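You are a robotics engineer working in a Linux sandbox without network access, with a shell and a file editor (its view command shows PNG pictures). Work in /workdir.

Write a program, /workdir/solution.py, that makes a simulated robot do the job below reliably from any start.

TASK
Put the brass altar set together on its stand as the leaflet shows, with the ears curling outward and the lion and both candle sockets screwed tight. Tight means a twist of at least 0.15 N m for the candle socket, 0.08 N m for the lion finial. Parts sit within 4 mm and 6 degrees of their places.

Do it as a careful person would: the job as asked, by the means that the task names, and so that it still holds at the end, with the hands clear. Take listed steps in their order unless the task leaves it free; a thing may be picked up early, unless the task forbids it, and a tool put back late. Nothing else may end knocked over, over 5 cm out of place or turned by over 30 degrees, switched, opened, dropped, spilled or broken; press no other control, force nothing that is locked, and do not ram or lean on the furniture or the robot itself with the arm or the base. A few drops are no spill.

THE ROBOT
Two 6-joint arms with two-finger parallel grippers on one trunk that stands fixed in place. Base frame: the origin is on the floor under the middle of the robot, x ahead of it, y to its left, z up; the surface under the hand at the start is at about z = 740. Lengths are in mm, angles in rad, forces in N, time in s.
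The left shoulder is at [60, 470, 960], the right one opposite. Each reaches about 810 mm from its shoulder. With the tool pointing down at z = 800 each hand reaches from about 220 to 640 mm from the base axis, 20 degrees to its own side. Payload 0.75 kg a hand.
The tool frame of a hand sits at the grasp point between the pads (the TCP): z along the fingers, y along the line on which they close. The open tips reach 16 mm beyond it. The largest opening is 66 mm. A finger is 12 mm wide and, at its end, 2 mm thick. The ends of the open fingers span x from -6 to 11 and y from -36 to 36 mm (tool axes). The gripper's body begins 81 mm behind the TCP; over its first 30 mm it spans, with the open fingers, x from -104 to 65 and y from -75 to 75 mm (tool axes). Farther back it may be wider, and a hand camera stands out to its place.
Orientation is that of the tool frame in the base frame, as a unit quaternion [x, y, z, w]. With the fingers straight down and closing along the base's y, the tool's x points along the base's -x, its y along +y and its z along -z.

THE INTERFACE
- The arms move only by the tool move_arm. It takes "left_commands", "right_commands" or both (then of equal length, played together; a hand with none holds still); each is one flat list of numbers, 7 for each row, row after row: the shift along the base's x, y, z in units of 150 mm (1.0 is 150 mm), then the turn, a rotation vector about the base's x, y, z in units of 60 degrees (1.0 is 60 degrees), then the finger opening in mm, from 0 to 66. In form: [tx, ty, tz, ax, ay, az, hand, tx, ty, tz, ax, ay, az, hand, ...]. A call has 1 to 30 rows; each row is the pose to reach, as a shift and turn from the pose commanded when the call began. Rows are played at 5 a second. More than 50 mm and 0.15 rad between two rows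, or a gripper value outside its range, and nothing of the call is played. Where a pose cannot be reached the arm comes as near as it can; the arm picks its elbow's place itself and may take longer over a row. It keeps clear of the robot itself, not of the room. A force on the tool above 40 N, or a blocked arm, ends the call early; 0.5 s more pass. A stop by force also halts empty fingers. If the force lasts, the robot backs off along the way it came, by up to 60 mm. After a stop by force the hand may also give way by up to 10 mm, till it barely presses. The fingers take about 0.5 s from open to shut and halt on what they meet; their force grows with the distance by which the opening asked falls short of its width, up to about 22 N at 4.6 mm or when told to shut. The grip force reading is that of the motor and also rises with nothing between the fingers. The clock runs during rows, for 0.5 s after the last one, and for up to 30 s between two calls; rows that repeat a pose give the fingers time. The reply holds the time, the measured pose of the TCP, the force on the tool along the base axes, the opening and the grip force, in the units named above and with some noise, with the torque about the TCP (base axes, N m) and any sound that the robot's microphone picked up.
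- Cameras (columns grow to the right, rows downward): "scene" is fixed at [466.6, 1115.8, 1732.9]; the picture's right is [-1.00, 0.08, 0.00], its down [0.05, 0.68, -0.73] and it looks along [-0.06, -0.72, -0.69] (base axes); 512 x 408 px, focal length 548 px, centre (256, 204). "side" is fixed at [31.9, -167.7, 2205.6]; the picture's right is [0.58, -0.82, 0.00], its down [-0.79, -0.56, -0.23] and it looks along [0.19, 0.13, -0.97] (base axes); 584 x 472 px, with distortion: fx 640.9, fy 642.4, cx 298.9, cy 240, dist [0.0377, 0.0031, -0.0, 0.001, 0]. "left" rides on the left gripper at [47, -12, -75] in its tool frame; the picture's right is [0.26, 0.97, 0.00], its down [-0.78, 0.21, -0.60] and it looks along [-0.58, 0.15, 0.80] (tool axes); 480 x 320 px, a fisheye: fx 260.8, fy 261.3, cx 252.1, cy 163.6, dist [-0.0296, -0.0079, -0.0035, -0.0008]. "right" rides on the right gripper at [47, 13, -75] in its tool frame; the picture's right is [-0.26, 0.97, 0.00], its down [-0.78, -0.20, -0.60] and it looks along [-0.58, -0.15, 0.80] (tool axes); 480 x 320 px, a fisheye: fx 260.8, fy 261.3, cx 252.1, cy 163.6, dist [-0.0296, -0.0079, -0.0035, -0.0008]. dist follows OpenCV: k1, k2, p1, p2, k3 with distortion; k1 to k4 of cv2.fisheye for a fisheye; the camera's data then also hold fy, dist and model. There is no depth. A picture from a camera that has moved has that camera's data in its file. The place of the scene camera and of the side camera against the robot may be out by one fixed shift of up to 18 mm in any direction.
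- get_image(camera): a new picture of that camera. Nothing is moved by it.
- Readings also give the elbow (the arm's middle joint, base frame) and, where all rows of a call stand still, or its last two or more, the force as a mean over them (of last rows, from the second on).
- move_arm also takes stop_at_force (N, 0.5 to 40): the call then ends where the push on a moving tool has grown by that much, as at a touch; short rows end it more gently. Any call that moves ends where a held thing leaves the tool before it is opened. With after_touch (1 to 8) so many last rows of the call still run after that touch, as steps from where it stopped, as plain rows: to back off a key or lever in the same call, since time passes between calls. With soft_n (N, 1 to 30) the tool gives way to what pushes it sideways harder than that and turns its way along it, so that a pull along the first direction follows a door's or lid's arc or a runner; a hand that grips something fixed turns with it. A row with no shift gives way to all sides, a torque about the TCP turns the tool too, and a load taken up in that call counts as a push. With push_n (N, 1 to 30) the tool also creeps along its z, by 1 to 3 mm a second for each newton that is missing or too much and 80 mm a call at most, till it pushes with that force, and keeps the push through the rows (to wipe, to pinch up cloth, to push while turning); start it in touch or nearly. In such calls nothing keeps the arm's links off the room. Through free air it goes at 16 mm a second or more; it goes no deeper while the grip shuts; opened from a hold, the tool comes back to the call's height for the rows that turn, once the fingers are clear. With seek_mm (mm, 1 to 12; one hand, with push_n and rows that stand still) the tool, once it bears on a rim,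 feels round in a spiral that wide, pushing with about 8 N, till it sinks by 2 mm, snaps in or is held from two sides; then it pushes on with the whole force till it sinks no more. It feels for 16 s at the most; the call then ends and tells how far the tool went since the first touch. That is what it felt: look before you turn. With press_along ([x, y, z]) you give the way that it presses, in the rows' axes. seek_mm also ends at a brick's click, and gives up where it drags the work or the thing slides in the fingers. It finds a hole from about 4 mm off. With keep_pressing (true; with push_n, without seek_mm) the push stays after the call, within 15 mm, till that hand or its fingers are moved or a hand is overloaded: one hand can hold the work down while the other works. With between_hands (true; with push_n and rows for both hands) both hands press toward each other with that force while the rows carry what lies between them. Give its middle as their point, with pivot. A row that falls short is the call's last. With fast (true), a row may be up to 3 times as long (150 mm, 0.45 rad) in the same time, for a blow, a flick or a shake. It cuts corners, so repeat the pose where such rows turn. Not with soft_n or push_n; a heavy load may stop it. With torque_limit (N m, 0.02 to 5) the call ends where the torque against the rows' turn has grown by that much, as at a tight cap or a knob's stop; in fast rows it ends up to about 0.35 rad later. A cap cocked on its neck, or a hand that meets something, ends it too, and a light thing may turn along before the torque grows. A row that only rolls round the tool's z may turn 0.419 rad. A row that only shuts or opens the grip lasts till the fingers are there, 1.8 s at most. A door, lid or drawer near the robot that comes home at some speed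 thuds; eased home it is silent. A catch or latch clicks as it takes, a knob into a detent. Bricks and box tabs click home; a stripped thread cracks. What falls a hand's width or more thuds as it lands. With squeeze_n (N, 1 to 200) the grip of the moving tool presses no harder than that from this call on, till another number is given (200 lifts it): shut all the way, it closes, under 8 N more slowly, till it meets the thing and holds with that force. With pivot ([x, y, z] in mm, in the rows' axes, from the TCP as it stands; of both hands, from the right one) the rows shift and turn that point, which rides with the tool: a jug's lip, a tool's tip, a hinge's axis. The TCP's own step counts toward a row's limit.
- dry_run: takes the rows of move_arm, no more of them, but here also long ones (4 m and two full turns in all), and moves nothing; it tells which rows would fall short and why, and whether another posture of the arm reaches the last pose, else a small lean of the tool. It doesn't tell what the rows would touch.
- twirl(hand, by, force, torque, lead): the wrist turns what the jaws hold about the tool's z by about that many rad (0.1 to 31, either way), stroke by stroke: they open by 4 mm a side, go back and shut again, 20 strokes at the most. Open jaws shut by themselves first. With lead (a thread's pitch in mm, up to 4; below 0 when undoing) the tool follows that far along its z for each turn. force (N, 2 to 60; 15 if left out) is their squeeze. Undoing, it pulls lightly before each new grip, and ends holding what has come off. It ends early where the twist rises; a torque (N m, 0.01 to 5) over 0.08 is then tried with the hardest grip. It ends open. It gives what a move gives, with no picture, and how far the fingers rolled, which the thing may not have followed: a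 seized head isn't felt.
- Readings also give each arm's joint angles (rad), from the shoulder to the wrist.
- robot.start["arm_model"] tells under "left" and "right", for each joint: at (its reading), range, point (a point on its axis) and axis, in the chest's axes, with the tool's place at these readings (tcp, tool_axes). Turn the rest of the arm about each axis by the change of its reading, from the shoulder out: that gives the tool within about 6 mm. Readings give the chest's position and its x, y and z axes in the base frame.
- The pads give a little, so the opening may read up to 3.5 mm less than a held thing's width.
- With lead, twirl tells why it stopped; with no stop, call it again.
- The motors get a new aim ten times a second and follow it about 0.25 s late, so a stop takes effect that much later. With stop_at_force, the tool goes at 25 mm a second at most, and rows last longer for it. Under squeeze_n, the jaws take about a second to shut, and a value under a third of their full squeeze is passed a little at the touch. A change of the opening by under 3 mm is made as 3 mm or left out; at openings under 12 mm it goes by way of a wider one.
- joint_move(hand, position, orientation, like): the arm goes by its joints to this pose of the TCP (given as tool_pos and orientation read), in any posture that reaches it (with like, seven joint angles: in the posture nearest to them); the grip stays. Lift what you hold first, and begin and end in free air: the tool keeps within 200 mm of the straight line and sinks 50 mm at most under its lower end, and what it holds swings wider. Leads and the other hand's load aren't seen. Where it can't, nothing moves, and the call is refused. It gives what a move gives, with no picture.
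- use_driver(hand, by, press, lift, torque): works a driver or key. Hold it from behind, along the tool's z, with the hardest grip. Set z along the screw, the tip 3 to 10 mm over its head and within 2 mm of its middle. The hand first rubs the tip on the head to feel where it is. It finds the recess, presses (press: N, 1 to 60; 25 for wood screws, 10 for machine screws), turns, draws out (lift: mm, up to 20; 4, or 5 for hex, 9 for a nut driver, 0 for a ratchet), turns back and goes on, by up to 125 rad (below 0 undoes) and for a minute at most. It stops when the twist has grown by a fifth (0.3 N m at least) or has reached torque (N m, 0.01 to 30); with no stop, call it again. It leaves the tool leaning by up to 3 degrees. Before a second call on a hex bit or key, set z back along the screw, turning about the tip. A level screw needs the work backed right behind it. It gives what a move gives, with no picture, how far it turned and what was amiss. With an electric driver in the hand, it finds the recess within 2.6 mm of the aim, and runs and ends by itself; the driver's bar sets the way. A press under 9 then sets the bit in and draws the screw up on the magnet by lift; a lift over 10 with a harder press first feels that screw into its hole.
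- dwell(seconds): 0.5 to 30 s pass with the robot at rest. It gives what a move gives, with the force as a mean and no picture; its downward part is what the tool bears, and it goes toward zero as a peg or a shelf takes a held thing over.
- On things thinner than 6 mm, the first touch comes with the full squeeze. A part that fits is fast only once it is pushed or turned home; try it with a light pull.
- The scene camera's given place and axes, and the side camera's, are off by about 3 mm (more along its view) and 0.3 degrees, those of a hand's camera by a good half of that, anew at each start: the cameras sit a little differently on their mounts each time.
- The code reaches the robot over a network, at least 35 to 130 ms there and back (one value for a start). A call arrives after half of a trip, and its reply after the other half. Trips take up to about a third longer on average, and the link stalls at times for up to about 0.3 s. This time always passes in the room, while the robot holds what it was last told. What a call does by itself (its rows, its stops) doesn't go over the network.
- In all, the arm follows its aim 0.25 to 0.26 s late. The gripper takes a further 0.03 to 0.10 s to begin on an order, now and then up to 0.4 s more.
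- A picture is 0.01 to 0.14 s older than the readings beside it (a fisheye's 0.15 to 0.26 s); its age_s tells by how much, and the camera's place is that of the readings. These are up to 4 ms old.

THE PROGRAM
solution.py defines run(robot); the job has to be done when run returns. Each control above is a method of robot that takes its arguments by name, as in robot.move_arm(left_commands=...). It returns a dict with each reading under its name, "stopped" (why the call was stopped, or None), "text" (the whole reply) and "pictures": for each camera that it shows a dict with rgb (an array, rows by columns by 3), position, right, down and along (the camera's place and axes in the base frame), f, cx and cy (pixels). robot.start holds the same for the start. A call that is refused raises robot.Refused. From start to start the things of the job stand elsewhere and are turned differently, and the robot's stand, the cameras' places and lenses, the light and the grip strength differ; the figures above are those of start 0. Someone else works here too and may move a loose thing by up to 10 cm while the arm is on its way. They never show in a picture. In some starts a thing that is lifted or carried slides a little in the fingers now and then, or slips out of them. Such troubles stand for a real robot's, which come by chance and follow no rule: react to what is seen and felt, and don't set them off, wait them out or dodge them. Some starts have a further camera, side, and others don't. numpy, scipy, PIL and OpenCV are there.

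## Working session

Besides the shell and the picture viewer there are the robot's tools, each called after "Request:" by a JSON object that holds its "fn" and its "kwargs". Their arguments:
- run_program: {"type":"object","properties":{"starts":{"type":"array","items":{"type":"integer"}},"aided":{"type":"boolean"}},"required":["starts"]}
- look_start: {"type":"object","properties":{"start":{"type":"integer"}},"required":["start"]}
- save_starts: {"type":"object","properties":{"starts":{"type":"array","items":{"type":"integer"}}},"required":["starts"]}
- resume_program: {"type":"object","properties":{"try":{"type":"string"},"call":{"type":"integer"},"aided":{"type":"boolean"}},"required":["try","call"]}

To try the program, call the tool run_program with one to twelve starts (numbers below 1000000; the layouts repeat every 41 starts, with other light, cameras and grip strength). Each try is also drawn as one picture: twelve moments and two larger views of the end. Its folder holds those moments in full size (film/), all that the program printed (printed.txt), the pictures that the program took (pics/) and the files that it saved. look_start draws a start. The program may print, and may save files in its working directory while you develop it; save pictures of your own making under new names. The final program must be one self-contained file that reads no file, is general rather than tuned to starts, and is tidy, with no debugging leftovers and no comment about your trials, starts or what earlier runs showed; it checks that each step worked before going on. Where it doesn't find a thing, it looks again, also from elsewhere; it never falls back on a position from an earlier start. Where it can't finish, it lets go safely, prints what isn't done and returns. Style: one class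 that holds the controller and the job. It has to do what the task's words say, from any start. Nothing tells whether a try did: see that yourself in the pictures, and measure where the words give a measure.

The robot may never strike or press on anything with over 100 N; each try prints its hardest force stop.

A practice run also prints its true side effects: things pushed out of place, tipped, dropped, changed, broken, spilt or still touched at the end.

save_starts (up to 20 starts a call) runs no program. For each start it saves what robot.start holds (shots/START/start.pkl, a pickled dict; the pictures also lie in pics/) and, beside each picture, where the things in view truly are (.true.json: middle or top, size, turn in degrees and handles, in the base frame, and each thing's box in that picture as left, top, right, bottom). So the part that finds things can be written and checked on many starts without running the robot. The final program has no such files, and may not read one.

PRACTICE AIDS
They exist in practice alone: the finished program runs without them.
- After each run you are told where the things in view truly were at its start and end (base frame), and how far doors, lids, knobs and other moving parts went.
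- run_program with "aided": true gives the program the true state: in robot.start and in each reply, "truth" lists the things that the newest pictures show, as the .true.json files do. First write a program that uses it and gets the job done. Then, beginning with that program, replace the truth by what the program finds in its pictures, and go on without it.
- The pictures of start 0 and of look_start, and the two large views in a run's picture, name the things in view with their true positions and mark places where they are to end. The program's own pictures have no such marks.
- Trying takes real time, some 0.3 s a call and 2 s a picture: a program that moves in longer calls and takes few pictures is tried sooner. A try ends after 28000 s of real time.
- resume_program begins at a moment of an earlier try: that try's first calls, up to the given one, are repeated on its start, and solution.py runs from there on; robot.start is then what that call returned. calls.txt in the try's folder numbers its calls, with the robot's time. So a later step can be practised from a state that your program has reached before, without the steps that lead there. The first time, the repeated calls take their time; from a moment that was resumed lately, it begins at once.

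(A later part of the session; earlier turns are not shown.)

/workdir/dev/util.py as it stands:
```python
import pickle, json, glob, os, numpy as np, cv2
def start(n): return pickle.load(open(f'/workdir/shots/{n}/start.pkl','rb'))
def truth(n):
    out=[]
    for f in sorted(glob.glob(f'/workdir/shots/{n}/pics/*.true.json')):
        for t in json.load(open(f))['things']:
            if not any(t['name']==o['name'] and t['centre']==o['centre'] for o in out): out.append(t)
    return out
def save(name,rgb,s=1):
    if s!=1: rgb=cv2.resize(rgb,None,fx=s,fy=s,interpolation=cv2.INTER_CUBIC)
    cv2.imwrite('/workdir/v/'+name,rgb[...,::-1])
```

View /workdir/v/side0.png

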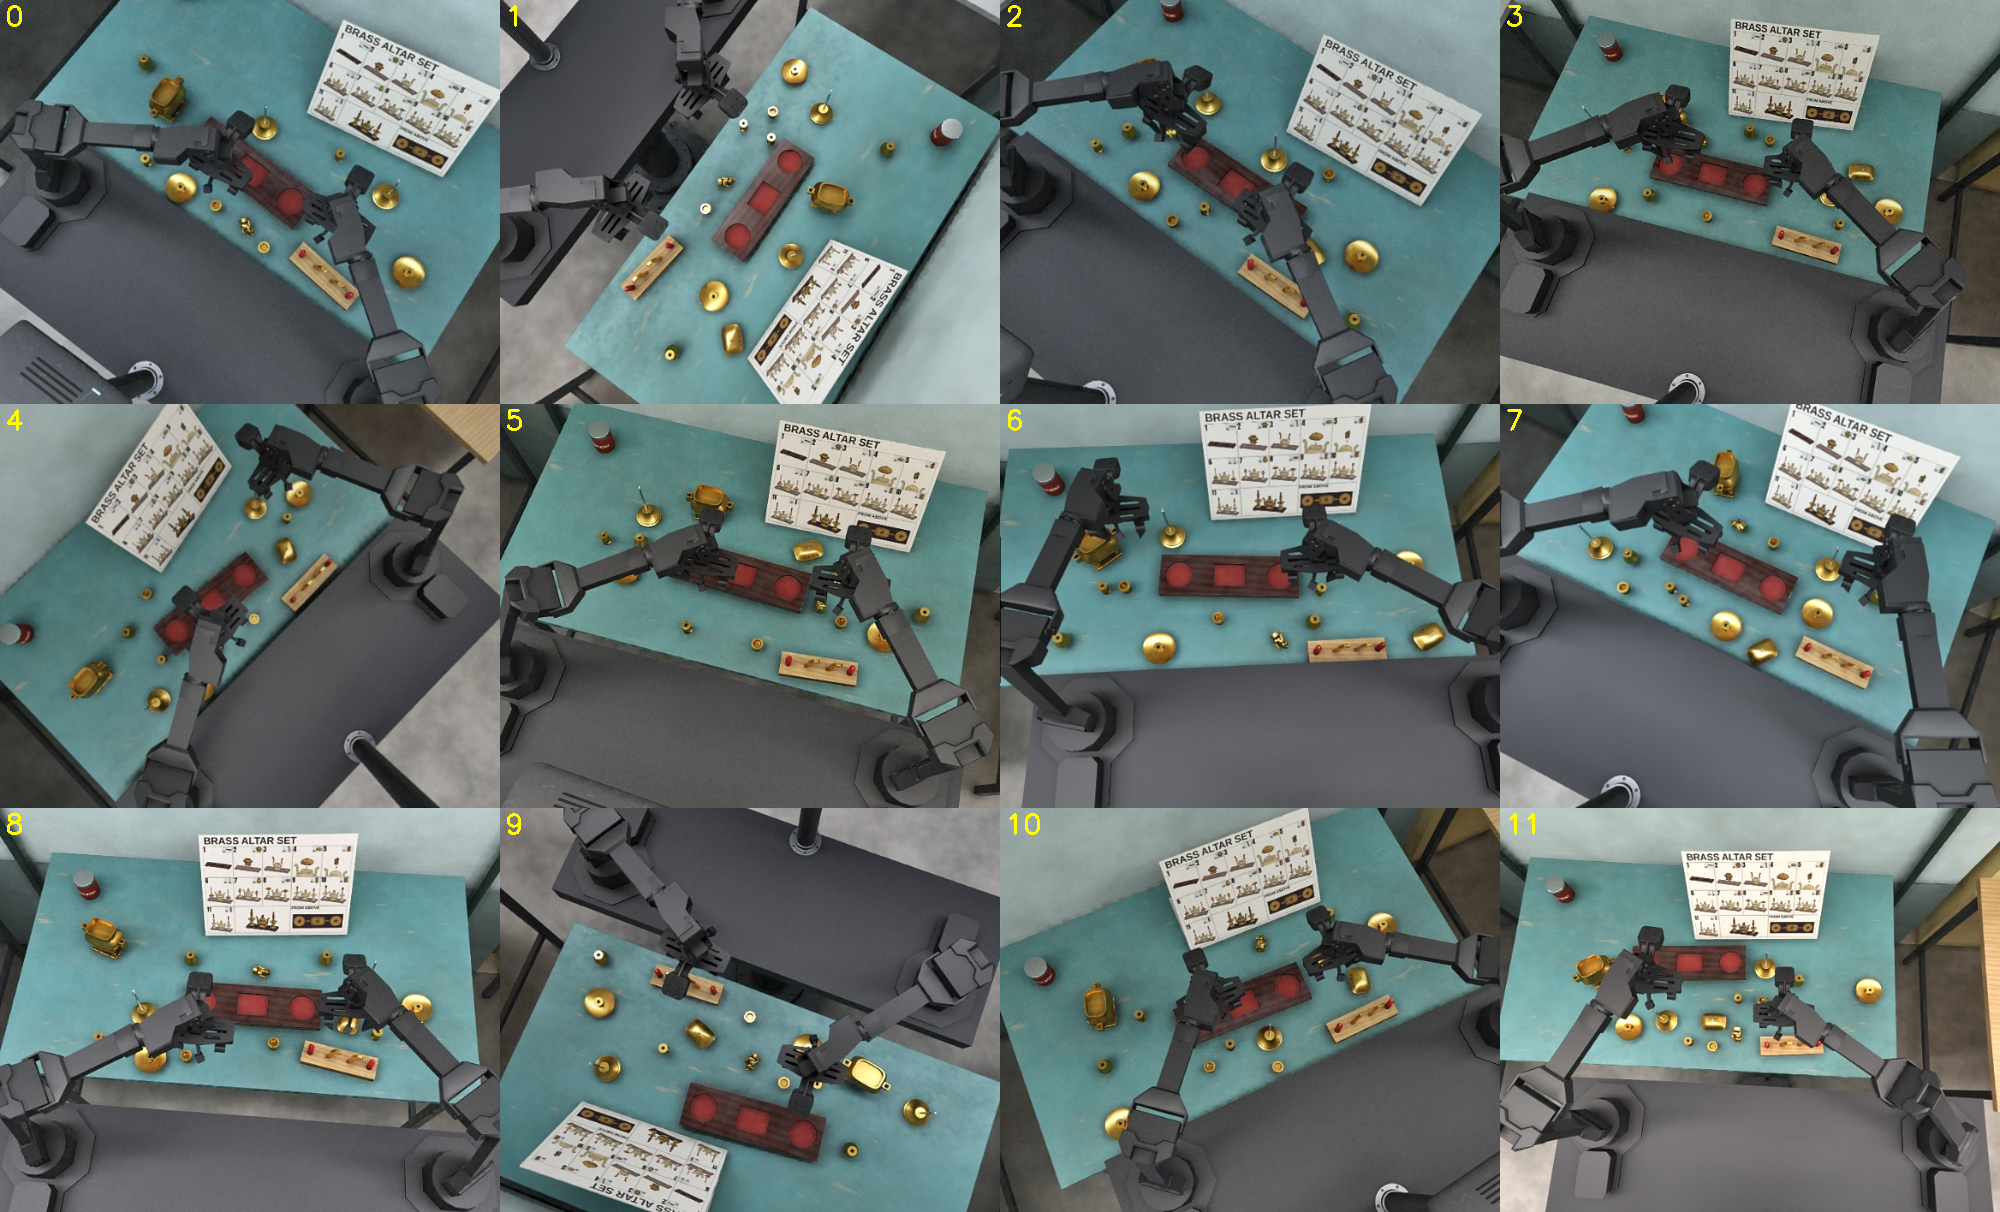

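```bash
cd /workdir/dev; python3 -c "
from util import *
short={'altar stand':'ST','candlestick foot':'F','brass baluster':'B','wax catcher':'W','brass sleeve':'S','altar candle':'C','brass incense burner':'BU','burner ear':'E','burner lid':'L','candle socket':'K'}
for n in range(44):
    T=truth(n); d=start(n)
    print(n,'side' in d['pictures'],' '.join(f\"{short.get(t['name'],t['name'])}({t['centre'][0]:.0f},{t['centre'][1]:.0f}\"+(f\",{t['yaw']:.0f})\" if short[t['name']] in ('ST','BU','E','L') else ')') for t in T if short[t['name']]!='C'))
"

```

```text
0 True ST(383,108,-93) F(516,155) B(475,551) W(236,242) S(242,366) F(543,-234) B(364,-246) W(398,-394) S(565,-66) BU(414,415,-179) E(264,-196,-97) E(257,-252,-97) L(428,-152,36) K(248,129)
1 True ST(558,25,-90) F(553,356) B(783,369) W(406,424) S(471,193) F(720,-70) B(590,-485) W(598,-294) S(376,181) BU(716,132,19) E(404,-305,-98) E(397,-361,-98) L(710,-362,136) K(427,267)
2 True ST(406,88,-89) F(566,314) B(358,430) W(259,292) S(271,469) F(535,57) B(294,-357) W(447,-285) S(305,116) BU(506,480,-31) E(253,-136,-88) E(254,-192,-88) L(377,-173,73) K(227,161)
3 True ST(391,124,-90) F(449,523) B(275,294) W(226,431) S(415,425) F(423,-255) B(569,48) W(414,-435) S(333,-296) BU(549,302,-132) E(248,-192,-92) E(246,-248,-92) L(523,-332,-80) K(254,99)
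4 True ST(399,15,-95) F(300,346) B(518,263) W(235,222) S(381,245) F(522,-306) B(585,-431) W(452,-439) S(422,-350) BU(486,433,-86) E(224,-233,-89) E(225,-289,-89) L(351,-276,-23) K(563,138)
5 True ST(481,34,-92) F(600,340) B(509,329) W(418,347) S(493,432) F(559,-250) B(495,-471) W(413,-383) S(298,129) BU(657,169,-90) E(278,-215,-84) E(283,-270,-84) L(607,-133,119) K(299,-65)
6 True ST(438,141,-94) F(573,301) B(279,584) W(248,332) S(419,482) F(518,-147) B(299,-79) W(451,-354) S(388,-106) BU(525,493,-53) E(217,-137,-90) E(217,-193,-90) L(247,-379,-60) K(418,426)
7 True ST(408,43,-90) F(308,411) B(318,313) W(257,-23) S(269,113) F(533,-212) B(508,-367) W(398,-236) S(286,164) BU(655,177,-165) E(292,-307,-90) E(292,-363,-90) L(235,-143,143) K(228,280)
8 True ST(500,22,-90) F(458,322) B(633,210) W(331,285) S(372,429) F(591,-296) B(662,-178) W(529,-436) S(440,-322) BU(665,458,69) E(363,-201,-101) E(353,-256,-101) L(479,-247,-12) K(339,188)
9 True ST(564,140,-83) F(382,547) B(541,411) W(326,212) S(410,266) F(576,-287) B(295,-426) W(415,-380) S(470,-159) BU(343,376,-100) E(277,-148,-86) E(281,-204,-86) L(396,-83,-112) K(439,182)
10 True ST(426,115,-92) F(307,87) B(422,533) W(259,547) S(515,392) F(465,-166) B(570,-231) W(476,-364) S(332,196) BU(571,482,-15) E(246,-152,-89) E(247,-208,-89) L(353,-221,-15) K(220,103)
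11 True ST(569,294,93) F(372,355) B(352,561) W(343,474) S(305,273) F(568,38) B(527,-72) W(505,-308) S(454,123) BU(515,584,-58) E(308,-36,-85) E(313,-92,-85) L(375,200,92) K(447,45)
12 True ST(417,99,-90) F(287,523) B(426,590) W(430,377) S(453,510) F(484,-191) B(465,-278) W(329,-422) S(279,326) BU(598,382,141) E(276,-170,-89) E(277,-226,-89) L(379,-153,-84) K(270,223)
13 True ST(417,34,-91) F(283,461) B(217,366) W(257,220) S(505,275) F(542,-88) B(551,-229) W(431,-265) S(249,-100) BU(619,106,-98) E(238,-254,-99) E(230,-309,-99) L(544,-314,-173) K(267,140)
14 True ST(415,0,-90) F(544,225) B(237,415) W(285,218) S(331,321) F(531,-337) B(519,-178) W(378,-271) S(253,40) BU(464,404,-77) E(244,-284,-97) E(237,-339,-97) L(279,-103,-149) K(227,95)
15 True ST(565,100,-90) F(714,146) B(390,436) W(522,415) S(384,319) F(689,-29) B(654,-156) W(676,-338) S(422,107) BU(672,454,-90) E(395,-171,-94) E(391,-226,-94) L(568,-181,-63) K(452,-28)
16 True ST(425,22,90) F(442,467) B(239,227) W(284,370) S(452,258) F(516,-254) B(496,-400) W(376,-425) S(222,11) BU(622,315,-164) E(233,-257,-96) E(227,-313,-96) L(370,-275,174) K(436,308)
17 True ST(505,54,-85) F(257,399) B(351,218) W(246,207) S(442,376) F(333,87) B(536,-340) W(419,-412) S(550,-251) BU(551,383,111) E(240,-297,-76) E(254,-352,-76) L(472,-199,-94) K(395,320)
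18 True ST(508,12,-92) F(656,52) B(399,330) W(358,217) S(420,459) F(599,-309) B(354,-480) W(478,-378) S(661,-125) BU(768,238,-142) E(344,-306,-80) E(354,-361,-80) L(595,-464,37) K(378,124)
19 True ST(415,50,-90) F(588,35) B(244,511) W(266,247) S(342,394) F(562,-184) B(445,-203) W(325,-368) S(317,-89) BU(562,279,-70) E(233,-156,-84) E(239,-212,-84) L(471,-411,87) K(295,354)
20 True ST(515,50,-90) F(359,456) B(710,120) W(491,329) S(528,513) F(562,-254) B(376,-502) W(569,-387) S(363,71) BU(657,295,102) E(428,-340,-117) E(403,-390,-117) L(395,-78,-20) K(306,42)
21 True ST(396,-9,-91) F(550,90) B(316,371) W(242,219) S(280,90) F(576,-409) B(506,-216) W(360,-439) S(250,-11) BU(601,396,44) E(239,-299,-83) E(247,-355,-83) L(259,-117,31) K(235,33)
22 True ST(464,67,-91) F(661,301) B(580,180) W(329,222) S(390,467) F(592,-332) B(607,-118) W(533,-445) S(334,110) BU(430,379,-1) E(347,-326,-99) E(339,-381,-99) L(533,-222,23) K(345,-34)
23 True ST(451,10,-90) F(310,158) B(406,279) W(707,248) S(356,347) F(429,-271) B(551,-422) W(400,-379) S(280,9) BU(627,90,21) E(294,-342,-92) E(293,-398,-92) L(308,-120,-124) K(301,255)
24 True ST(414,99,-90) F(289,407) B(468,440) W(235,292) S(355,553) F(557,29) B(550,-112) W(574,-359) S(270,20) BU(611,306,-92) E(237,-154,-87) E(240,-210,-87) L(379,-246,23) K(279,-33)
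25 True ST(366,151,-91) F(564,572) B(332,448) W(241,373) S(266,526) F(450,-186) B(468,-85) W(252,-367) S(441,-301) BU(638,223,5) E(221,-89,-90) E(221,-145,-90) L(318,-147,117) K(302,591)
26 True ST(409,154,93) F(258,41) B(434,558) W(560,257) S(380,551) F(538,-120) B(452,-414) W(542,-284) S(437,-98) BU(256,446,58) E(273,-239,-98) E(265,-294,-98) L(408,-210,-80) K(229,281)
27 True ST(465,50,-90) F(604,216) B(325,316) W(491,374) S(280,148) F(600,-115) B(498,-398) W(369,-473) S(294,71) BU(671,359,115) E(311,-251,-100) E(302,-306,-100) L(542,-242,-150) K(563,118)
28 True ST(512,188,-91) F(646,260) B(410,465) W(385,596) S(312,302) F(632,17) B(636,-97) W(626,-249) S(370,-10) BU(653,496,-135) E(387,-145,-101) E(377,-200,-101) L(540,-113,-12) K(412,107)
29 True ST(418,141,-89) F(546,217) B(307,262) W(258,356) S(446,433) F(418,-115) B(570,-166) W(504,-325) S(573,105) BU(395,542,99) E(254,-177,-94) E(250,-233,-94) L(242,74,-116) K(303,465)
30 True ST(515,100,-90) F(367,372) B(475,425) W(364,103) S(344,203) F(616,-157) B(546,-253) W(544,-398) S(641,197) BU(639,343,78) E(338,-237,-86) E(341,-293,-86) L(506,-164,-96) K(421,8)
31 True ST(488,31,-91) F(678,88) B(353,275) W(460,439) S(372,149) F(594,-263) B(491,-344) W(529,-443) S(348,214) BU(606,404,58) E(326,-329,-89) E(327,-385,-89) L(463,-232,-48) K(536,275)
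32 True ST(398,116,-94) F(324,472) B(404,359) W(250,229) S(557,216) F(503,-183) B(556,-315) W(454,-372) S(257,-77) BU(620,506,180) E(226,-232,-91) E(226,-288,-91) L(527,136,-73) K(264,342)
33 True ST(461,44,-93) F(277,222) B(269,322) W(622,160) S(320,145) F(544,-282) B(625,-317) W(473,-470) S(433,270) BU(653,403,156) E(286,-315,-90) E(286,-371,-90) L(454,-312,96) K(442,326)
34 True ST(515,0,-90) F(428,374) B(630,153) W(354,147) S(633,217) F(579,-272) B(655,-395) W(514,-472) S(612,-183) BU(569,349,-140) E(333,-274,-94) E(328,-330,-94) L(471,-317,167) K(411,239)
35 True ST(461,227,-95) F(314,186) B(496,585) W(398,496) S(307,557) F(542,-206) B(404,-49) W(405,-393) S(439,-230) BU(636,339,-66) E(303,-189,-89) E(303,-245,-89) L(566,-104,93) K(343,8)
36 True ST(407,110,-89) F(319,541) B(283,143) W(562,192) S(292,302) F(574,-171) B(447,-189) W(407,-330) S(370,-145) BU(467,432,29) E(246,-219,-92) E(245,-275,-92) L(568,-32,-113) K(509,89)
37 True ST(475,74,-88) F(637,221) B(392,421) W(303,290) S(275,515) F(579,-187) B(471,-202) W(530,-336) S(296,85) BU(589,448,-111) E(306,-305,-106) E(291,-359,-106) L(309,-13,-62) K(371,87)
38 True ST(448,116,-96) F(463,422) B(502,533) W(266,513) S(226,131) F(378,-260) B(524,-239) W(270,11) S(574,47) BU(661,386,79) E(225,-184,-86) E(229,-240,-86) L(529,-143,-77) K(318,280)
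39 True ST(470,57,99) F(384,309) B(255,503) W(403,467) S(294,73) F(499,-259) B(546,-375) W(323,-441) S(342,62) BU(561,327,-161) E(229,-228,-93) E(226,-284,-93) L(319,-188,2) K(228,341)
40 True ST(508,174,-87) F(649,99) B(653,243) W(426,437) S(376,166) F(663,-20) B(338,-397) W(692,-312) S(580,-78) BU(668,456,-92) E(407,-171,-90) E(407,-227,-90) L(487,-84,84) K(431,547)
41 True ST(383,108,-93) F(516,155) B(476,551) W(236,242) S(242,366) F(543,-235) B(364,-246) W(398,-394) S(565,-66) BU(414,415,-179) E(264,-196,-97) E(257,-252,-97) L(428,-152,36) K(248,129)
42 True ST(558,25,-90) F(553,356) B(783,369) W(406,424) S(471,193) F(720,-70) B(590,-485) W(598,-294) S(376,181) BU(716,132,19) E(404,-305,-98) E(397,-361,-98) L(710,-362,136) K(427,267)
43 True ST(406,88,-89) F(566,314) B(358,430) W(259,291) S(271,469) F(535,57) B(294,-357) W(446,-285) S(305,116) BU(506,480,-31) E(253,-136,-88) E(254,-192,-88) L(377,-173,73) K(227,161)
```

Request:
{"fn": "look_start", "kwargs": {"start": 1}}

```text
clock: 0.0
left_tool_pos: [338.9, 101.0, 1033.9]
left_orientation: [0.002, 1.0, 0.009, -0.007]
left_ft_force: [-0.1, 0.2, 0.3]
left_torque: [0.0, -0.04, 0.02]
left_finger_gap: 66.1
left_grip_force: 0.0
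left_joint angles: [0.923, 0.382, 0.0, 1.129, 0.002, 1.651, 0.92]
left_elbow: [161.1, 337.1, 1215.9]
right_tool_pos: [355.1, -219.4, 1022.6]
right_orientation: [-0.002, 1.0, -0.005, -0.008]
right_ft_force: [0.5, -0.4, 0.4]
right_torque: [-0.01, 0.03, -0.01]
right_finger_gap: 66.1
right_grip_force: 0.0
right_joint angles: [0.702, 0.11, 0.0, 1.559, 0.003, 1.492, 0.698]
right_elbow: [130.0, -411.1, 1252.0]
chest position: [-0.0, -0.0, 960.1]
chest axes: [[1.0, -0.0002, 0.0], [0.0002, 1.0, 0.0], [0.0, 0.0, 1.0]]
pictures: runs/004_start1/pics/000_scene.png, runs/004_start1/pics/000_right.png, runs/004_start1/pics/000_left.png, runs/004_start1/pics/000_side.png
```

View /workdir/runs/004_start1/pics/000_side.png

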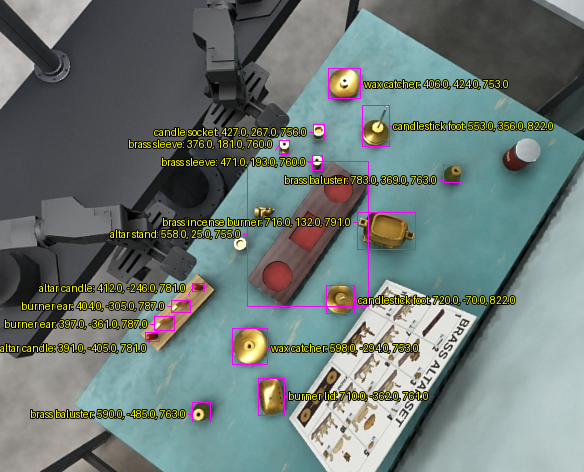

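```bash
cd /workdir; cat > dev/base.py <<'E'
import numpy as np, pickle, time, os, sys
from scipy.spatial.transform import Rotation as Rot
np.set_printoptions(precision=2, suppress=True, linewidth=200)
DOWN=np.diag([-1.,1.,-1.])
def ori(yaw=0,pitch=0):
    "yaw deg about z; pitch deg: fingers lean forward (camera side lower)"
    return Rot.from_euler('z',yaw,degrees=True).as_matrix()@Rot.from_euler('y',-pitch,degrees=True).as_matrix()@DOWN
class Ex:
    def __init__(s,robot):
        s.r=robot; s.last=robot.start; s.log=[robot.start]; s.grip={'left':66,'right':66}
    def pose(s,h):
        return np.array(s.last[h+'_tool_pos']),Rot.from_quat(s.last[h+'_orientation']).as_matrix()
    def call(s,name,**k):
        t=time.time(); r=getattr(s.r,name)(**k); r['wall']=time.time()-t; r['call']=(name,k)
        if 'left_tool_pos' in r: s.last=r
        s.log.append(r); return r
    def rel(s,h,d,w=(0,0,0),g=None,step=40,hold=0,**k):
        d=np.array(d,float); w=np.array(w,float)
        if g is not None: s.grip[h]=g
        n=int(max(1,np.ceil(np.linalg.norm(d)/step),np.ceil(np.linalg.norm(w)/0.13)))
        rows=[]
        for i in list(range(1,n+1))+[n]*hold:
            rows+=[*(d*i/n/150),*(w*i/n/np.radians(60)),s.grip[h]]
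        return s.call('move_arm',**{h+'_commands':[float(x) for x in rows]},**k)
    def go(s,h,p,R=None,**k):
        p0,R0=s.pose(h)
        w=np.zeros(3) if R is None else Rot.from_matrix(R@R0.T).as_rotvec()
        return s.rel(h,np.array(p)-p0,w,**k)
    def pic(s,c):
        r=s.call('get_image',camera=c); return r
    def dump(s,n='log.pkl'): pickle.dump(s.log,open(n,'wb'))
E
cat > solution.py <<'E'
import sys; sys.path.insert(0,'/workdir/dev')
from base import *
def run(robot):
    print(os.getcwd(), os.listdir('.'))
    e=Ex(robot)
    def show(r): print(r['call'][0],round(r['wall'],2),[k for k in r.keys()],list(r.get('pictures',{}))); print(r['text'])
    show(e.go('left',[300,350,1050],ori(0)))
    show(e.go('right',[480,-60,1050],ori(0,15)))
    show(e.pic('right'))
    e.go('right',[600,-60,980],ori(0,15)); e.pic('right')
    e.go('right',[600,-160,980],ori(0,15)); e.pic('right')
    e.go('right',[600,40,980],ori(0,15)); e.pic('right')
    show(e.call('dwell',seconds=1))
    show(e.call('dry_run',right_commands=[3,0,0,0,0,0,66]))
    for r in e.log[1:]: print(r['call'][0],round(r['wall'],2),r.get('clock'),r.get('right_tool_pos'))
    e.dump()
E
```

```text
(no output)
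```

Request:
{"fn": "run_program", "kwargs": {"starts": [0], "aided": true}}

```text
start 0: the program ran to its end; ended at 9 s after 11 calls; force stops 0; side effects: none; picture: runs/005_start0/film.png
truly, at the start (base frame, mm): altar stand middle [383.0, 108.0, 755.0], turned -93.0 degrees; candlestick foot middle [516.0, 155.0, 822.0], turned -164.0 degrees; brass baluster middle [475.0, 551.0, 763.0], turned -94.0 degrees; wax catcher middle [236.0, 242.0, 753.0], turned -87.0 degrees; brass sleeve middle [242.0, 366.0, 760.0], turned 134.0 degrees; altar candle middle [271.0, -137.0, 781.0], turned -97.0 degrees; candlestick foot middle [543.0, -234.0, 822.0], turned -110.0 degrees; brass baluster middle [364.0, -246.0, 763.0], turned -94.0 degrees; wax catcher middle [398.0, -394.0, 753.0], turned 104.0 degrees; brass sleeve middle [565.0, -66.0, 760.0], turned -100.0 degrees; altar candle middle [252.0, -296.0, 781.0], turned -97.0 degrees; brass incense burner middle [414.0, 415.0, 791.0], turned -179.0 degrees; burner ear middle [264.0, -196.0, 787.0], turned -97.0 degrees; burner ear middle [257.0, -252.0, 787.0], turned -97.0 degrees; burner lid middle [428.0, -152.0, 761.0], turned 36.0 degrees; candle socket middle [248.0, 129.0, 756.0], turned 30.0 degrees
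truly, at the end (base frame, mm): altar stand middle [383.0, 108.0, 755.0], turned -93.0 degrees; candlestick foot middle [516.0, 155.0, 822.0], turned -164.0 degrees; brass baluster middle [475.0, 551.0, 763.0], turned -94.0 degrees; wax catcher middle [236.0, 242.0, 753.0], turned -87.0 degrees; brass sleeve middle [242.0, 366.0, 760.0], turned 134.0 degrees; altar candle middle [271.0, -137.0, 781.0], turned -97.0 degrees; candlestick foot middle [543.0, -234.0, 822.0], turned -110.0 degrees; brass baluster middle [364.0, -246.0, 763.0], turned -94.0 degrees; wax catcher middle [398.0, -394.0, 753.0], turned 104.0 degrees; brass sleeve middle [565.0, -66.0, 760.0], turned -100.0 degrees; altar candle middle [252.0, -296.0, 781.0], turned -97.0 degrees; brass incense burner middle [414.0, 415.0, 791.0], turned -179.0 degrees; burner ear middle [264.0, -196.0, 787.0], turned -97.0 degrees; burner ear middle [257.0, -252.0, 787.0], turned -97.0 degrees; burner lid middle [428.0, -152.0, 761.0], turned 36.0 degrees; candle socket middle [248.0, 129.0, 756.0], turned 30.0 degrees
ght_orientation: [-0.004, 0.993, -0.002, 0.115]
right_ft_force: [-1.6, -0.8, 0.4]
right_torque: [0.0, 0.11, -0.02]
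right_finger_gap: 66.0
right_grip_force: 0.1
right_joint angles: [0.843, 0.883, 0.0, 0.229, -0.182, 1.873, 0.766]
right_elbow: [239.3, -268.9, 1103.9]
right hand out of reach, approached as far as the arm can: row 5 (row 5: the arm is stretched; short by 18.0 mm and 0.017 rad)
right joints allow a turn about the tool's z of: [2.269, -3.84]
chest position: [-0.0, 0.1, 960.0]
chest axes: [[1.0, 0.0, 0.0], [0.0, 1.0, 0.0], [0.0, 0.0, 1.0]]
get_image 0.6 ['stopped', 'text', 'taken', 'truth', 'pictures', 'wall', 'call'] ['right']
taken
dwell 0.86 ['stopped', 'text', 'clock', 'left_tool_pos', 'left_orientation', 'left_ft_force', 'left_mean force', 'left_torque', 'left_finger_gap', 'left_grip_force', 'left_joint angles', 'left_elbow', 'right_tool_pos', 'right_orientation', 'right_ft_force', 'right_mean force', 'right_torque', 'right_finger_gap', 'right_grip_force', 'right_joint angles', 'right_elbow', 'chest position', 'chest axes', 'truth', 'pictures', 'wall', 'call'] []
clock: 8.7
left_tool_pos: [298.9, 349.9, 1053.0]
left_orientation: [0.001, 1.0, -0.004, -0.006]
left_ft_force: [2.6, -1.9, 1.2]
left_mean force: [2.76, -2.1, 1.35]
left_torque: [0.02, 0.02, 0.05]
left_finger_gap: 66.0
left_grip_force: 0.0
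left_joint angles: [0.456, -0.297, 0.0, 1.906, 0.014, 1.539, 0.452]
left_elbow: [31.8, 483.9, 1264.2]
right_tool_pos: [548.3, -126.5, 1004.7]
right_orientation: [0.003, 0.992, 0.001, 0.125]
right_ft_force: [-0.9, -0.7, 1.8]
right_mean force: [-1.36, -1.04, 0.99]
right_torque: [-0.02, 0.01, -0.04]
right_finger_gap: 66.0
right_grip_force: 0.1
right_joint angles: [0.665, 0.955, 0.0, 0.227, -0.155, 1.758, 0.627]
right_elbow: [279.8, -297.9, 1085.0]
chest position: [-0.0, 0.1, 960.0]
chest axes: [[1.0, 0.0, 0.0], [0.0, 1.0, 0.0], [0.0, 0.0, 1.0]]
dry_run 0.12 ['stopped', 'text', 'right hand would fall short', 'truth', 'pictures', 'wall', 'call'] []
right hand would fall short: row 1 (row 1: the arm is stretched; short by 449.0 mm and 0.0 rad; no clear posture reaches the last pose from here)
move_arm 1.26 2.0 [311.3, -166.4, 1039.8]
move_arm 1.11 3.8 [463.8, -68.2, 1042.7]
get_image 0.6 None None
move_arm 0.53 4.7 [467.3, -68.3, 1041.4]
get_image 0.5 None None
move_arm 0.92 6.2 [547.3, -127.4, 1005.1]
get_image 0.68 None None
move_arm 0.47 7.0 [548.3, -126.6, 1004.8]
get_image 0.47 None None
dwell 0.86 8.7 [548.3, -126.5, 1004.7]
dry_run 0.12 None None
```

```bash
cd /workdir; ls -R runs/005_start0 | head -50; head -c 2500 runs/005_start0/printed.txt; cat runs/005_start0/calls.txt
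```

```text
runs/005_start0:
calls.txt
film
film.png
log.pkl
pics
printed.txt
solution.py

runs/005_start0/film:
00_0s.png
01_0s.png
02_0s.png
03_6s.png
04_6s.png
05_6s.png
06_6s.png
07_6s.png
08_6s.png
09_9s.png
10_9s.png
11_9s.png

runs/005_start0/pics:
000_left.json
000_left.png
000_right.json
000_right.png
000_scene.json
000_scene.png
000_side.json
000_side.png
003_right.json
003_right.png
005_right.json
005_right.png
008_right.json
008_right.png
010_right.json
010_right.png
/workdir/runs/005_start0 ['.link', 'solution.py', 'printed.txt', 'pics']
move_arm 1.26 ['stopped', 'text', 'clock', 'left_tool_pos', 'left_orientation', 'left_ft_force', 'left_torque', 'left_finger_gap', 'left_grip_force', 'left_joint angles', 'left_elbow', 'right_tool_pos', 'right_orientation', 'right_ft_force', 'right_torque', 'right_finger_gap', 'right_grip_force', 'right_joint angles', 'right_elbow', "left joints allow a turn about the tool's z of", 'chest position', 'chest axes', 'truth', 'pictures', 'wall', 'call'] []
clock: 2.0
left_tool_pos: [299.7, 349.3, 1053.7]
left_orientation: [0.0, 1.0, -0.004, -0.005]
left_ft_force: [4.2, -1.8, 2.7]
left_torque: [0.02, 0.01, 0.06]
left_finger_gap: 66.0
left_grip_force: 0.0
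left_joint angles: [0.457, -0.295, 0.0, 1.902, 0.012, 1.539, 0.456]
left_elbow: [33.1, 483.0, 1264.0]
right_tool_pos: [311.3, -166.4, 1039.8]
right_orientation: [-0.002, 1.0, -0.007, -0.008]
right_ft_force: [-1.9, -2.9, -2.4]
right_torque: [0.0, -0.08, 0.0]
right_finger_gap: 66.0
right_grip_force: 0.0
right_joint angles: [0.878, 0.131, 0.0, 1.473, 0.003, 1.559, 0.873]
right_elbow: [123.1, -393.9, 1250.0]
left joints allow a turn about the tool's z of: [3.491, -2.618]
chest position: [-0.0, 0.1, 960.0]
chest axes: [[1.0, 0.0, 0.0], [0.0, 1.0, 0.0], [0.0, 0.0, 1.0]]
move_arm 1.11 ['stopped', 'text', 'clock', 'left_tool_pos', 'left_orientation', 'left_ft_force', 'left_torque', 'left_finger_gap', 'left_grip_force', 'left_joint angles', 'left_elbow', 'right_tool_pos', 'right_orientation', 'right_ft_force', 'right_torque', 'right_finger_gap', 'right_grip_force', 'right_joint angles', 'right_elbow', 'right hand out of reach, approached as far as the arm can', "right joints allow a turn about the tool's z of", 'chest position', 'chest axes', 'truth', 'pictures', 'wall', 'call'] []
clock: 3.8
left_tool_pos: [299.2, 349.6, 1053.3]
left_orientation: [0.001, 1.0, -0.005, -0.006]
left_ft_force: [2.7, -2.1, 1.1]
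left_torque: [0.05, 0.04, 0.07]
left_finger_gap: 66.0
left_grip_force: 0.0
left_joint angles: [0.456, -0.297, 0.0, 1.904, 0.014, 1.539, 0.452]
left_elbow: [33.1, 483.0, 1264.0]
right_tool_pos: [463.8, -68.2, 1042.7]
right_orientation: [-0.004, 0.993, -0.002, 0.115]
right_ft_force: [-1.6, -0.8, 0.4]
right_torque: [0.0, 0.11, -0.02]
right_finger_gap: 66.0
right_grip_force: 0.1
right_joint angles: [0.843, 0.883, 0.0, 0.229, -0.182, 1.873, 0.766]
right_elbow: [239.3, -268.9, 1103.9]
right hand out of reach, approached as far as the arm can: row 5 (r1 2.0 s move_arm
2 3.8 s move_arm
3 3.9 s get_image
4 4.7 s move_arm
5 4.8 s get_image
6 6.2 s move_arm
7 6.2 s get_image
8 7.0 s move_arm
9 7.1 s get_image
10 8.7 s dwell
11 8.8 s dry_run
```

View /workdir/runs/005_start0/film.png

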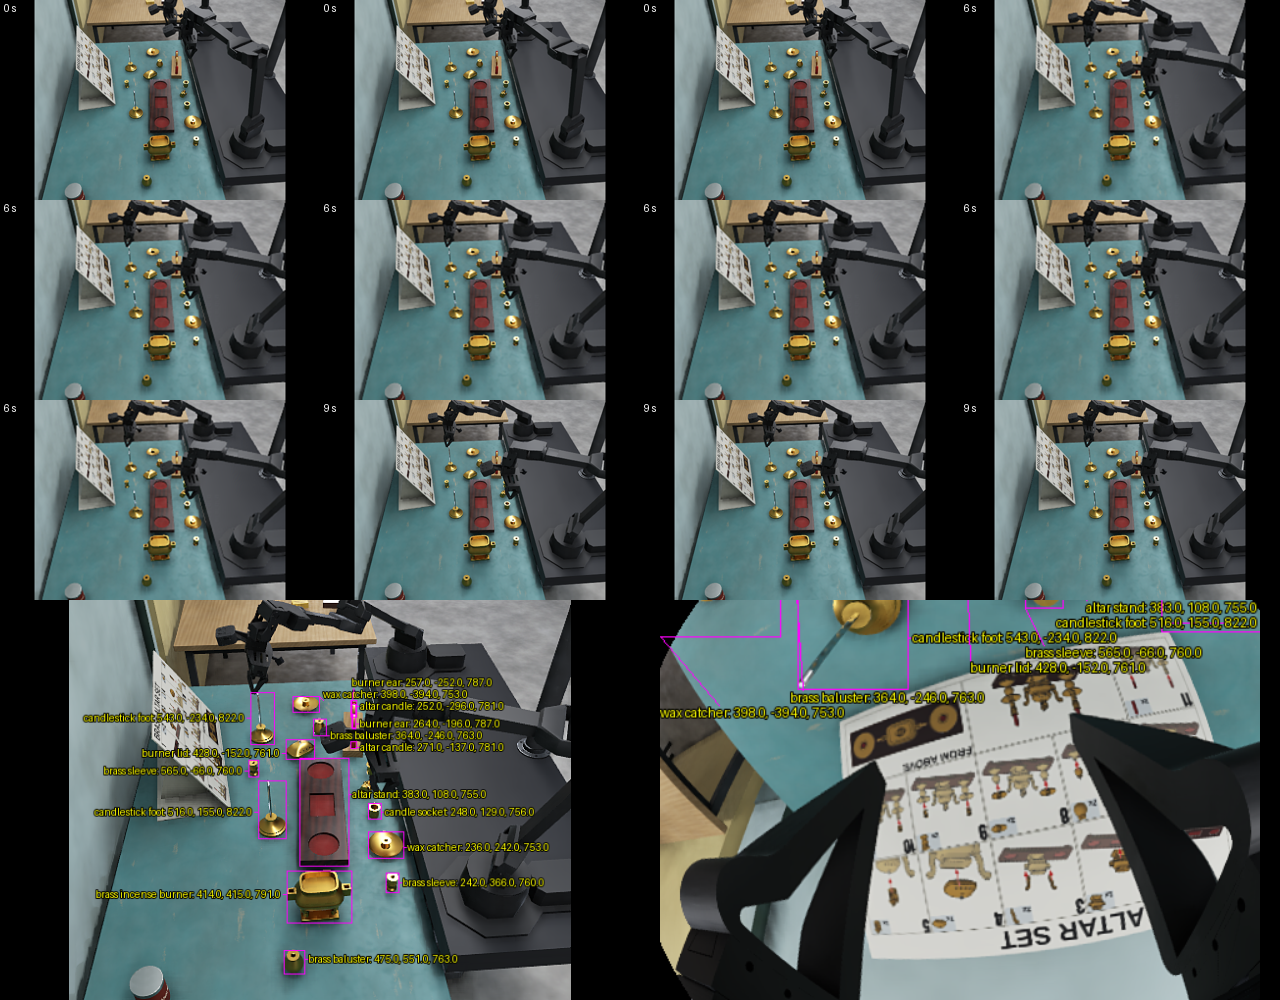

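```bash
cd /workdir; cat > dev/geo.py <<'E'
import numpy as np, cv2
from scipy.spatial.transform import Rotation as Rot
def rv(w): return cv2.Rodrigues(np.asarray(w,float))[0]
class Cam:
    def __init__(s,p):
        s.d=p; s.p=np.array(p['position'],float)
        R=np.array([p['right'],p['down'],p['along']],float).T
        u,_,vt=np.linalg.svd(R); s.R=u@vt
        s.f=np.array([p['f'],p.get('fy',p['f'])]); s.c=np.array([p['cx'],p['cy']]); s.k=np.array(p.get('dist',[0]*5),float); s.model=p.get('model','pin')
        s.rgb=p.get('rgb')
    def pc(s,X):
        x,y,z=X[...,0],X[...,1],X[...,2]; k=s.k
        if s.model=='fisheye':
            r=np.hypot(x,y)+1e-9; t=np.arctan2(r,z); t2=t*t
            g=t*(1+t2*(k[0]+t2*(k[1]+t2*(k[2]+t2*k[3]))))/r
            return np.stack([x*g,y*g],-1)*s.f+s.c
        x=x/z;y=y/z;r2=x*x+y*y; g=1+r2*(k[0]+r2*(k[1]+r2*k[4]))
        return np.stack([x*g+2*k[2]*x*y+k[3]*(r2+2*x*x),y*g+k[2]*(r2+2*y*y)+2*k[3]*x*y],-1)*s.f+s.c
    def proj(s,X): return s.pc((np.asarray(X,float)-s.p)@s.R)
    def rayc(s,uv):
        m=(np.asarray(uv,float)-s.c)/s.f; k=s.k
        if s.model=='fisheye':
            rd=np.linalg.norm(m,axis=-1)+1e-9; t=rd.copy()
            for _ in range(12):
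                t2=t*t; t=rd/(1+t2*(k[0]+t2*(k[1]+t2*(k[2]+t2*k[3]))))
            return np.concatenate([m*(np.sin(t)/rd)[...,None],np.cos(t)[...,None]],-1)
        x=m.copy()
        for _ in range(8):
            X=np.concatenate([x,np.ones_like(x[...,:1])],-1); x=x+m-(s.pc(X)-s.c)/s.f
        X=np.concatenate([x,np.ones_like(x[...,:1])],-1); return X/np.linalg.norm(X,axis=-1,keepdims=True)
    def ray(s,uv): return s.rayc(uv)@s.R.T
    def onz(s,uv,z):
        d=s.ray(uv); return s.p+d*((z-s.p[2])/d[...,2])[...,None]
def tri(cams,uvs):
    A=np.zeros((3,3));b=np.zeros(3)
    for c,u in zip(cams,uvs):
        d=c.ray(u); M=np.eye(3)-np.outer(d,d); A+=M; b+=M@c.p
    return np.linalg.solve(A,b)
class Kin:
    def __init__(s,m,chest=np.array([0,0,960.])):
        s.at=np.array(m['at']); s.pt=np.array(m['point'])+chest; s.ax=np.array(m['axis']); s.tcp=np.array(m['tcp'])+chest
        s.T=np.array(m['tool_axes']).T; s.rng=np.array(m['range'])
    def fk(s,q,full=False):
        R=np.eye(3);t=np.zeros(3);P=[];A=[]
        for i in range(7):
            P.append(R@s.pt[i]+t);A.append(R@s.ax[i])
            Ri=rv(s.ax[i]/max(1e-9,np.linalg.norm(s.ax[i]))*(q[i]-s.at[i])); t=R@(s.pt[i]-Ri@s.pt[i])+t; R=R@Ri
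        if full: return R@s.tcp+t,R@s.T,np.array(P),np.array(A)
        return R@s.tcp+t,R@s.T
E
cd dev; python3 -c "
from util import *; from geo import *
np.set_printoptions(precision=3,suppress=True,linewidth=200)
d=start(0); c=Cam(d['pictures']['side']); s=Cam(d['pictures']['scene'])
print(c.onz([[359,131],[517,206]],740)); print(tri([c,s],[[584,104],[85,51]]),tri([c,s],[[401,23],[82,84]]), s.proj(c.onz([[359,131],[517,206]],740)))
for h in ('left','right'):
  for n in (0,1,5):
    k=Kin(start(n)['arm_model'][h]); p,R,P,A=k.fk(np.zeros(7),True); print(h,n,p,R.ravel()); 
    if n==0: print(P,A)
L=pickle.load(open('../runs/005_start0/log.pkl','rb'))
k=Kin(L[0]['arm_model']['right'])
for r in L:
    if 'right_tool_pos' in r:
        p,R=k.fk(r['right_joint angles']); print(p-r['right_tool_pos'],np.degrees(Rot.from_matrix(R@Rot.from_quat(r['right_orientation']).as_matrix().T).as_rotvec()))
print(L[3]['truth'][0], L[3]['taken'])
"
```

```text
[[ 623.328   71.655  740.   ]
 [ 681.468 -339.945  740.   ]]
[ 830.239 -308.484  998.364] [ 734.423   71.309 1105.45 ] [[165.656 209.824]
 [152.748 120.247]]
left 0 [ 119.563  469.982 1759.827] [ 1.     0.001 -0.001 -0.001  1.    -0.     0.001  0.     1.   ]
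[[  60.     470.     912.   ]
 [  60.     470.     960.   ]
 [  60.     470.     960.   ]
 [ 119.54   469.947 1260.036]
 [ 119.548  469.956 1460.063]
 [ 119.552  469.961 1560.076]
 [ 119.594  470.026 1664.904]] [[ 0.  0. -1.]
 [-0.  1.  0.]
 [ 0.  0.  0.]
 [-0.  1.  0.]
 [-0. -0. -1.]
 [-0.  1.  0.]
 [ 0.  0. -1.]]
left 1 [ 119.281  469.986 1759.759] [ 1.     0.001 -0.001 -0.001  1.     0.     0.001 -0.     1.   ]
left 5 [ 119.522  470.063 1759.704] [ 1.     0.001 -0.001 -0.001  1.    -0.     0.001  0.     1.   ]
right 0 [ 119.612 -469.982 1759.678] [ 1.    -0.001 -0.001  0.001  1.    -0.     0.001  0.     1.   ]
[[  60.    -470.     911.9  ]
 [  60.    -470.     960.   ]
 [  60.    -470.     960.   ]
 [ 119.589 -469.979 1259.961]
 [ 119.553 -470.04  1459.964]
 [ 119.587 -469.962 1559.942]
 [ 119.602 -470.021 1664.661]] [[ 0.  0.  1.]
 [-0.  1.  0.]
 [ 0.  0.  0.]
 [-0.  1.  0.]
 [ 0.  0.  1.]
 [-0.  1. -0.]
 [ 0. -0.  1.]]
right 1 [ 119.531 -469.995 1759.701] [ 1.    -0.001 -0.001  0.001  1.    -0.     0.001  0.     1.   ]
right 5 [ 119.381 -469.948 1759.769] [ 1.    -0.001 -0.001  0.001  1.    -0.     0.001  0.     1.   ]
[0.105 0.205 0.246] [-0.014  0.002  0.014]
[-0.259 -0.182  0.162] [-0.039 -0.037  0.013]
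[ 0.002 -0.407  0.067] [-0.049 -0.011  0.01 ]
[-0.422  0.257  0.612] [ 0.067  0.018 -0.029]
[ 0.11  -0.333  0.395] [-0.    -0.053 -0.18 ]
[ 0.041 -0.428  0.015] [ 0.019 -0.01  -0.169]
[-0.646  0.448  0.115] [ 0.019 -0.01  -0.055]
{'name': 'altar stand', 'centre': [383.0, 108.0, 755.0], 'size': [380.0, 116.0, 31.0], 'yaw': -93.0, 'tilt': 0, 'foot_top_z': [740.0, 771.0]} 
```

```bash
cd /workdir; cat >> dev/base.py <<'E'
SH={'left':np.array([60,470,960.]),'right':np.array([60,-470,960.])}
SG={'left':-1,'right':1}
CAMP={'left':np.array([47,-12.5,-75.]),'right':np.array([47,12.5,-75.])}
LO=np.array([-3.054,-1.815,0,0.2,-3.054,-1.8326,-3.054]); HI=np.array([3.054,1.2217,0,3.1067,3.054,2.199,3.054])
def Rz(a): c,s=np.cos(a),np.sin(a); return np.array([[c,-s,0],[s,c,0],[0,0,1.]])
def Ry(a): c,s=np.cos(a),np.sin(a); return np.array([[c,0,s],[0,1,0],[-s,0,c]])
def ik(h,p,R):
    w=p-199.7*R[:,2]-SH[h]; az=np.arctan2(w[1],w[0]); d=np.linalg.norm(w); a=np.hypot(59.55,300); b=300; off=np.arctan2(59.55,300)
    c=(d*d-a*a-b*b)/(2*a*b)
    if abs(c)>1: return None
    e=np.arccos(c); q1=np.arctan2(np.hypot(w[0],w[1]),w[2])-np.arctan2(b*np.sin(e),a+b*np.cos(e))-off; q3=e+off
    M=(Rz(az)@Ry(q1+q3)).T@R
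    q5=np.arccos(np.clip(M[2,2],-1,1)); q4=np.arctan2(M[1,2],M[0,2]); q6=np.arctan2(M[2,1],-M[2,0]); s=SG[h]
    q=np.array([s*az,q1,0,q3,s*q4,q5,s*q6])
    return q if np.all(q>=LO) and np.all(q<=HI) else None
def radial(h,p): return np.degrees(np.arctan2(p[1]-SH[h][1],p[0]-SH[h][0]))
def jm(e,h,p,R):
    q=ik(h,np.array(p,float),R)
    if q is None: print('noik',h,p); return None
    try: return e.call('joint_move',hand=h,position=[float(x) for x in p],orientation=[float(x) for x in Rot.from_matrix(R).as_quat()],like=[float(x) for x in q])
    except e.r.Refused as x: print('refused',x); return None
def view(h,target,dist,yaw,pitch,roll=0,ang=25):
    "tool pose such that target is dist from the camera, ang deg off the tool axis"
    R=ori(yaw,pitch)@Rz(np.radians(roll)); c=CAMP[h]; u=np.array([-c[0],-c[1],0]); u/=np.linalg.norm(u)
    a=np.radians(ang); x=c+dist*(u*np.sin(a)+np.array([0,0,np.cos(a)]))
    return np.array(target,float)-R@x,R
E
cat > solution.py <<'E'
import sys; sys.path.insert(0,'/workdir/dev')
from base import *
def run(robot):
    e=Ex(robot)
    jm(e,'left',[200,480,1080],ori(0))
    for y,z in [(-240,950),(-130,950),(-20,950),(-20,880),(-130,880),(-240,880),(-240,800),(-130,800),(-20,810)]:
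        x=652-0.14*(y+134)+(z-740)*0.57
        for dist in (150,170,200,230):
            p,R=view('right',[x,y,z],dist,20,35 if z<900 else 50)
            if ik('right',p,R) is not None: break
        print(y,z,dist,p)
        if jm(e,'right',p,R): e.call('dwell',seconds=0.5); e.pic('right')
    for r in e.log[1:]: print(r['call'][0],round(r['wall'],2),r.get('clock'),r.get('right_tool_pos'),r['stopped'])
    e.dump()
E
```

```text
(no output)
```

Request:
{"fn": "run_program", "kwargs": {"starts": [0]}}

```text
start 0: the program ran to its end; ended at 24 s after 28 calls; force stops 0; side effects: none; picture: runs/006_start0/film.png
truly, at the start (base frame, mm): altar stand middle [383.0, 108.0, 755.0], turned -93.0 degrees; candlestick foot middle [516.0, 155.0, 822.0], turned -164.0 degrees; brass baluster middle [475.0, 551.0, 763.0], turned -94.0 degrees; wax catcher middle [236.0, 242.0, 753.0], turned -87.0 degrees; brass sleeve middle [242.0, 366.0, 760.0], turned 134.0 degrees; altar candle middle [271.0, -137.0, 781.0], turned -97.0 degrees; candlestick foot middle [543.0, -234.0, 822.0], turned -110.0 degrees; brass baluster middle [364.0, -246.0, 763.0], turned -94.0 degrees; wax catcher middle [398.0, -394.0, 753.0], turned 104.0 degrees; brass sleeve middle [565.0, -66.0, 760.0], turned -100.0 degrees; altar candle middle [252.0, -296.0, 781.0], turned -97.0 degrees; brass incense burner middle [414.0, 415.0, 791.0], turned -179.0 degrees; burner ear middle [264.0, -196.0, 787.0], turned -97.0 degrees; burner ear middle [257.0, -252.0, 787.0], turned -97.0 degrees; burner lid middle [428.0, -152.0, 761.0], turned 36.0 degrees; candle socket middle [248.0, 129.0, 756.0], turned 30.0 degrees
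truly, at the end (base frame, mm): altar stand middle [383.0, 108.0, 755.0], turned -93.0 degrees; candlestick foot middle [516.0, 155.0, 822.0], turned -164.0 degrees; brass baluster middle [475.0, 551.0, 763.0], turned -94.0 degrees; wax catcher middle [236.0, 242.0, 753.0], turned -87.0 degrees; brass sleeve middle [242.0, 366.0, 760.0], turned 134.0 degrees; altar candle middle [271.0, -137.0, 781.0], turned -97.0 degrees; candlestick foot middle [543.0, -234.0, 822.0], turned -110.0 degrees; brass baluster middle [364.0, -246.0, 763.0], turned -94.0 degrees; wax catcher middle [398.0, -394.0, 753.0], turned 104.0 degrees; brass sleeve middle [565.0, -66.0, 760.0], turned -100.0 degrees; altar candle middle [252.0, -296.0, 781.0], turned -97.0 degrees; brass incense burner middle [414.0, 415.0, 791.0], turned -179.0 degrees; burner ear middle [264.0, -196.0, 787.0], turned -97.0 degrees; burner ear middle [257.0, -252.0, 787.0], turned -97.0 degrees; burner lid middle [428.0, -152.0, 761.0], turned 36.0 degrees; candle socket middle [248.0, 129.0, 756.0], turned 30.0 degrees
-240 950 150 [ 732.76 -255.54  978.25]
-130 950 150 [ 717.36 -145.54  978.25]
-20 950 200 [655.14 -46.8  991.73]
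-20 880 230 [603.51 -47.6  962.39]
-130 880 170 [ 669.31 -146.19  931.91]
-240 880 150 [ 701.51 -252.39  921.74]
-240 800 150 [ 655.91 -252.39  841.74]
-130 800 150 [ 640.51 -142.39  841.74]
-20 810 170 [614.01 -36.19 861.91]
joint_move 1.44 2.0 [311.2, -166.4, 1039.8] None
joint_move 1.22 3.9 [729.3, -257.8, 961.6] None
dwell 0.66 5.0 [729.7, -257.8, 961.9] None
get_image 0.7 None None None
joint_move 0.87 6.3 [713.8, -142.3, 961.0] None
dwell 0.68 7.3 [714.2, -142.6, 961.1] None
get_image 0.5 None None None
joint_move 0.72 8.5 [647.5, -38.6, 972.2] None
dwell 0.65 9.6 [653.0, -45.7, 974.9] None
get_image 0.5 None None None
joint_move 0.66 10.7 [603.5, -48.1, 931.3] None
dwell 0.71 11.8 [602.4, -48.5, 930.3] None
get_image 0.51 None None None
joint_move 0.71 12.9 [670.9, -156.2, 900.7] None
dwell 0.64 14.0 [667.9, -150.2, 899.5] None
get_image 0.5 None None None
joint_move 0.69 15.1 [700.9, -262.7, 891.0] None
dwell 0.65 16.2 [698.7, -256.0, 890.8] None
get_image 0.58 None None None
joint_move 0.91 17.6 [650.7, -257.3, 815.2] None
dwell 0.72 18.7 [650.7, -257.2, 815.5] None
get_image 0.51 None None None
joint_move 0.75 19.9 [632.0, -140.6, 827.8] None
dwell 0.65 20.9 [633.9, -142.3, 827.7] None
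get_image 0.52 None None None
joint_move 0.99 22.4 [609.8, -38.6, 846.6] None
dwell 0.79 23.5 [610.2, -38.6, 846.3] None
get_image 0.5 None None None
```

```bash
cd /workdir/dev; cat >> util.py <<'E'
def runlog(tag):
    d=sorted(glob.glob(f'/workdir/runs/{tag}*'))[-1]; return pickle.load(open(d+'/log.pkl','rb'))
def pics(L):
    out=[]; last=L[0]
    for r in L[1:]:
        if 'left_tool_pos' in r: last=r
        for c,p in r.get('pictures',{}).items(): out.append((c,p,last,r))
    return out
def grid(ims,n):
    ims=list(ims)
    while len(ims)%n: ims.append(ims[0]*0)
    return np.vstack([np.hstack(ims[i:i+n]) for i in range(0,len(ims),n)])
E
python3 -c "
from util import *
P=pics(runlog('006'))
save('a.png',grid([p['rgb'][::-1,::-1] for c,p,_,_ in P],3),1.4)
"
```

```text
(no output)
```

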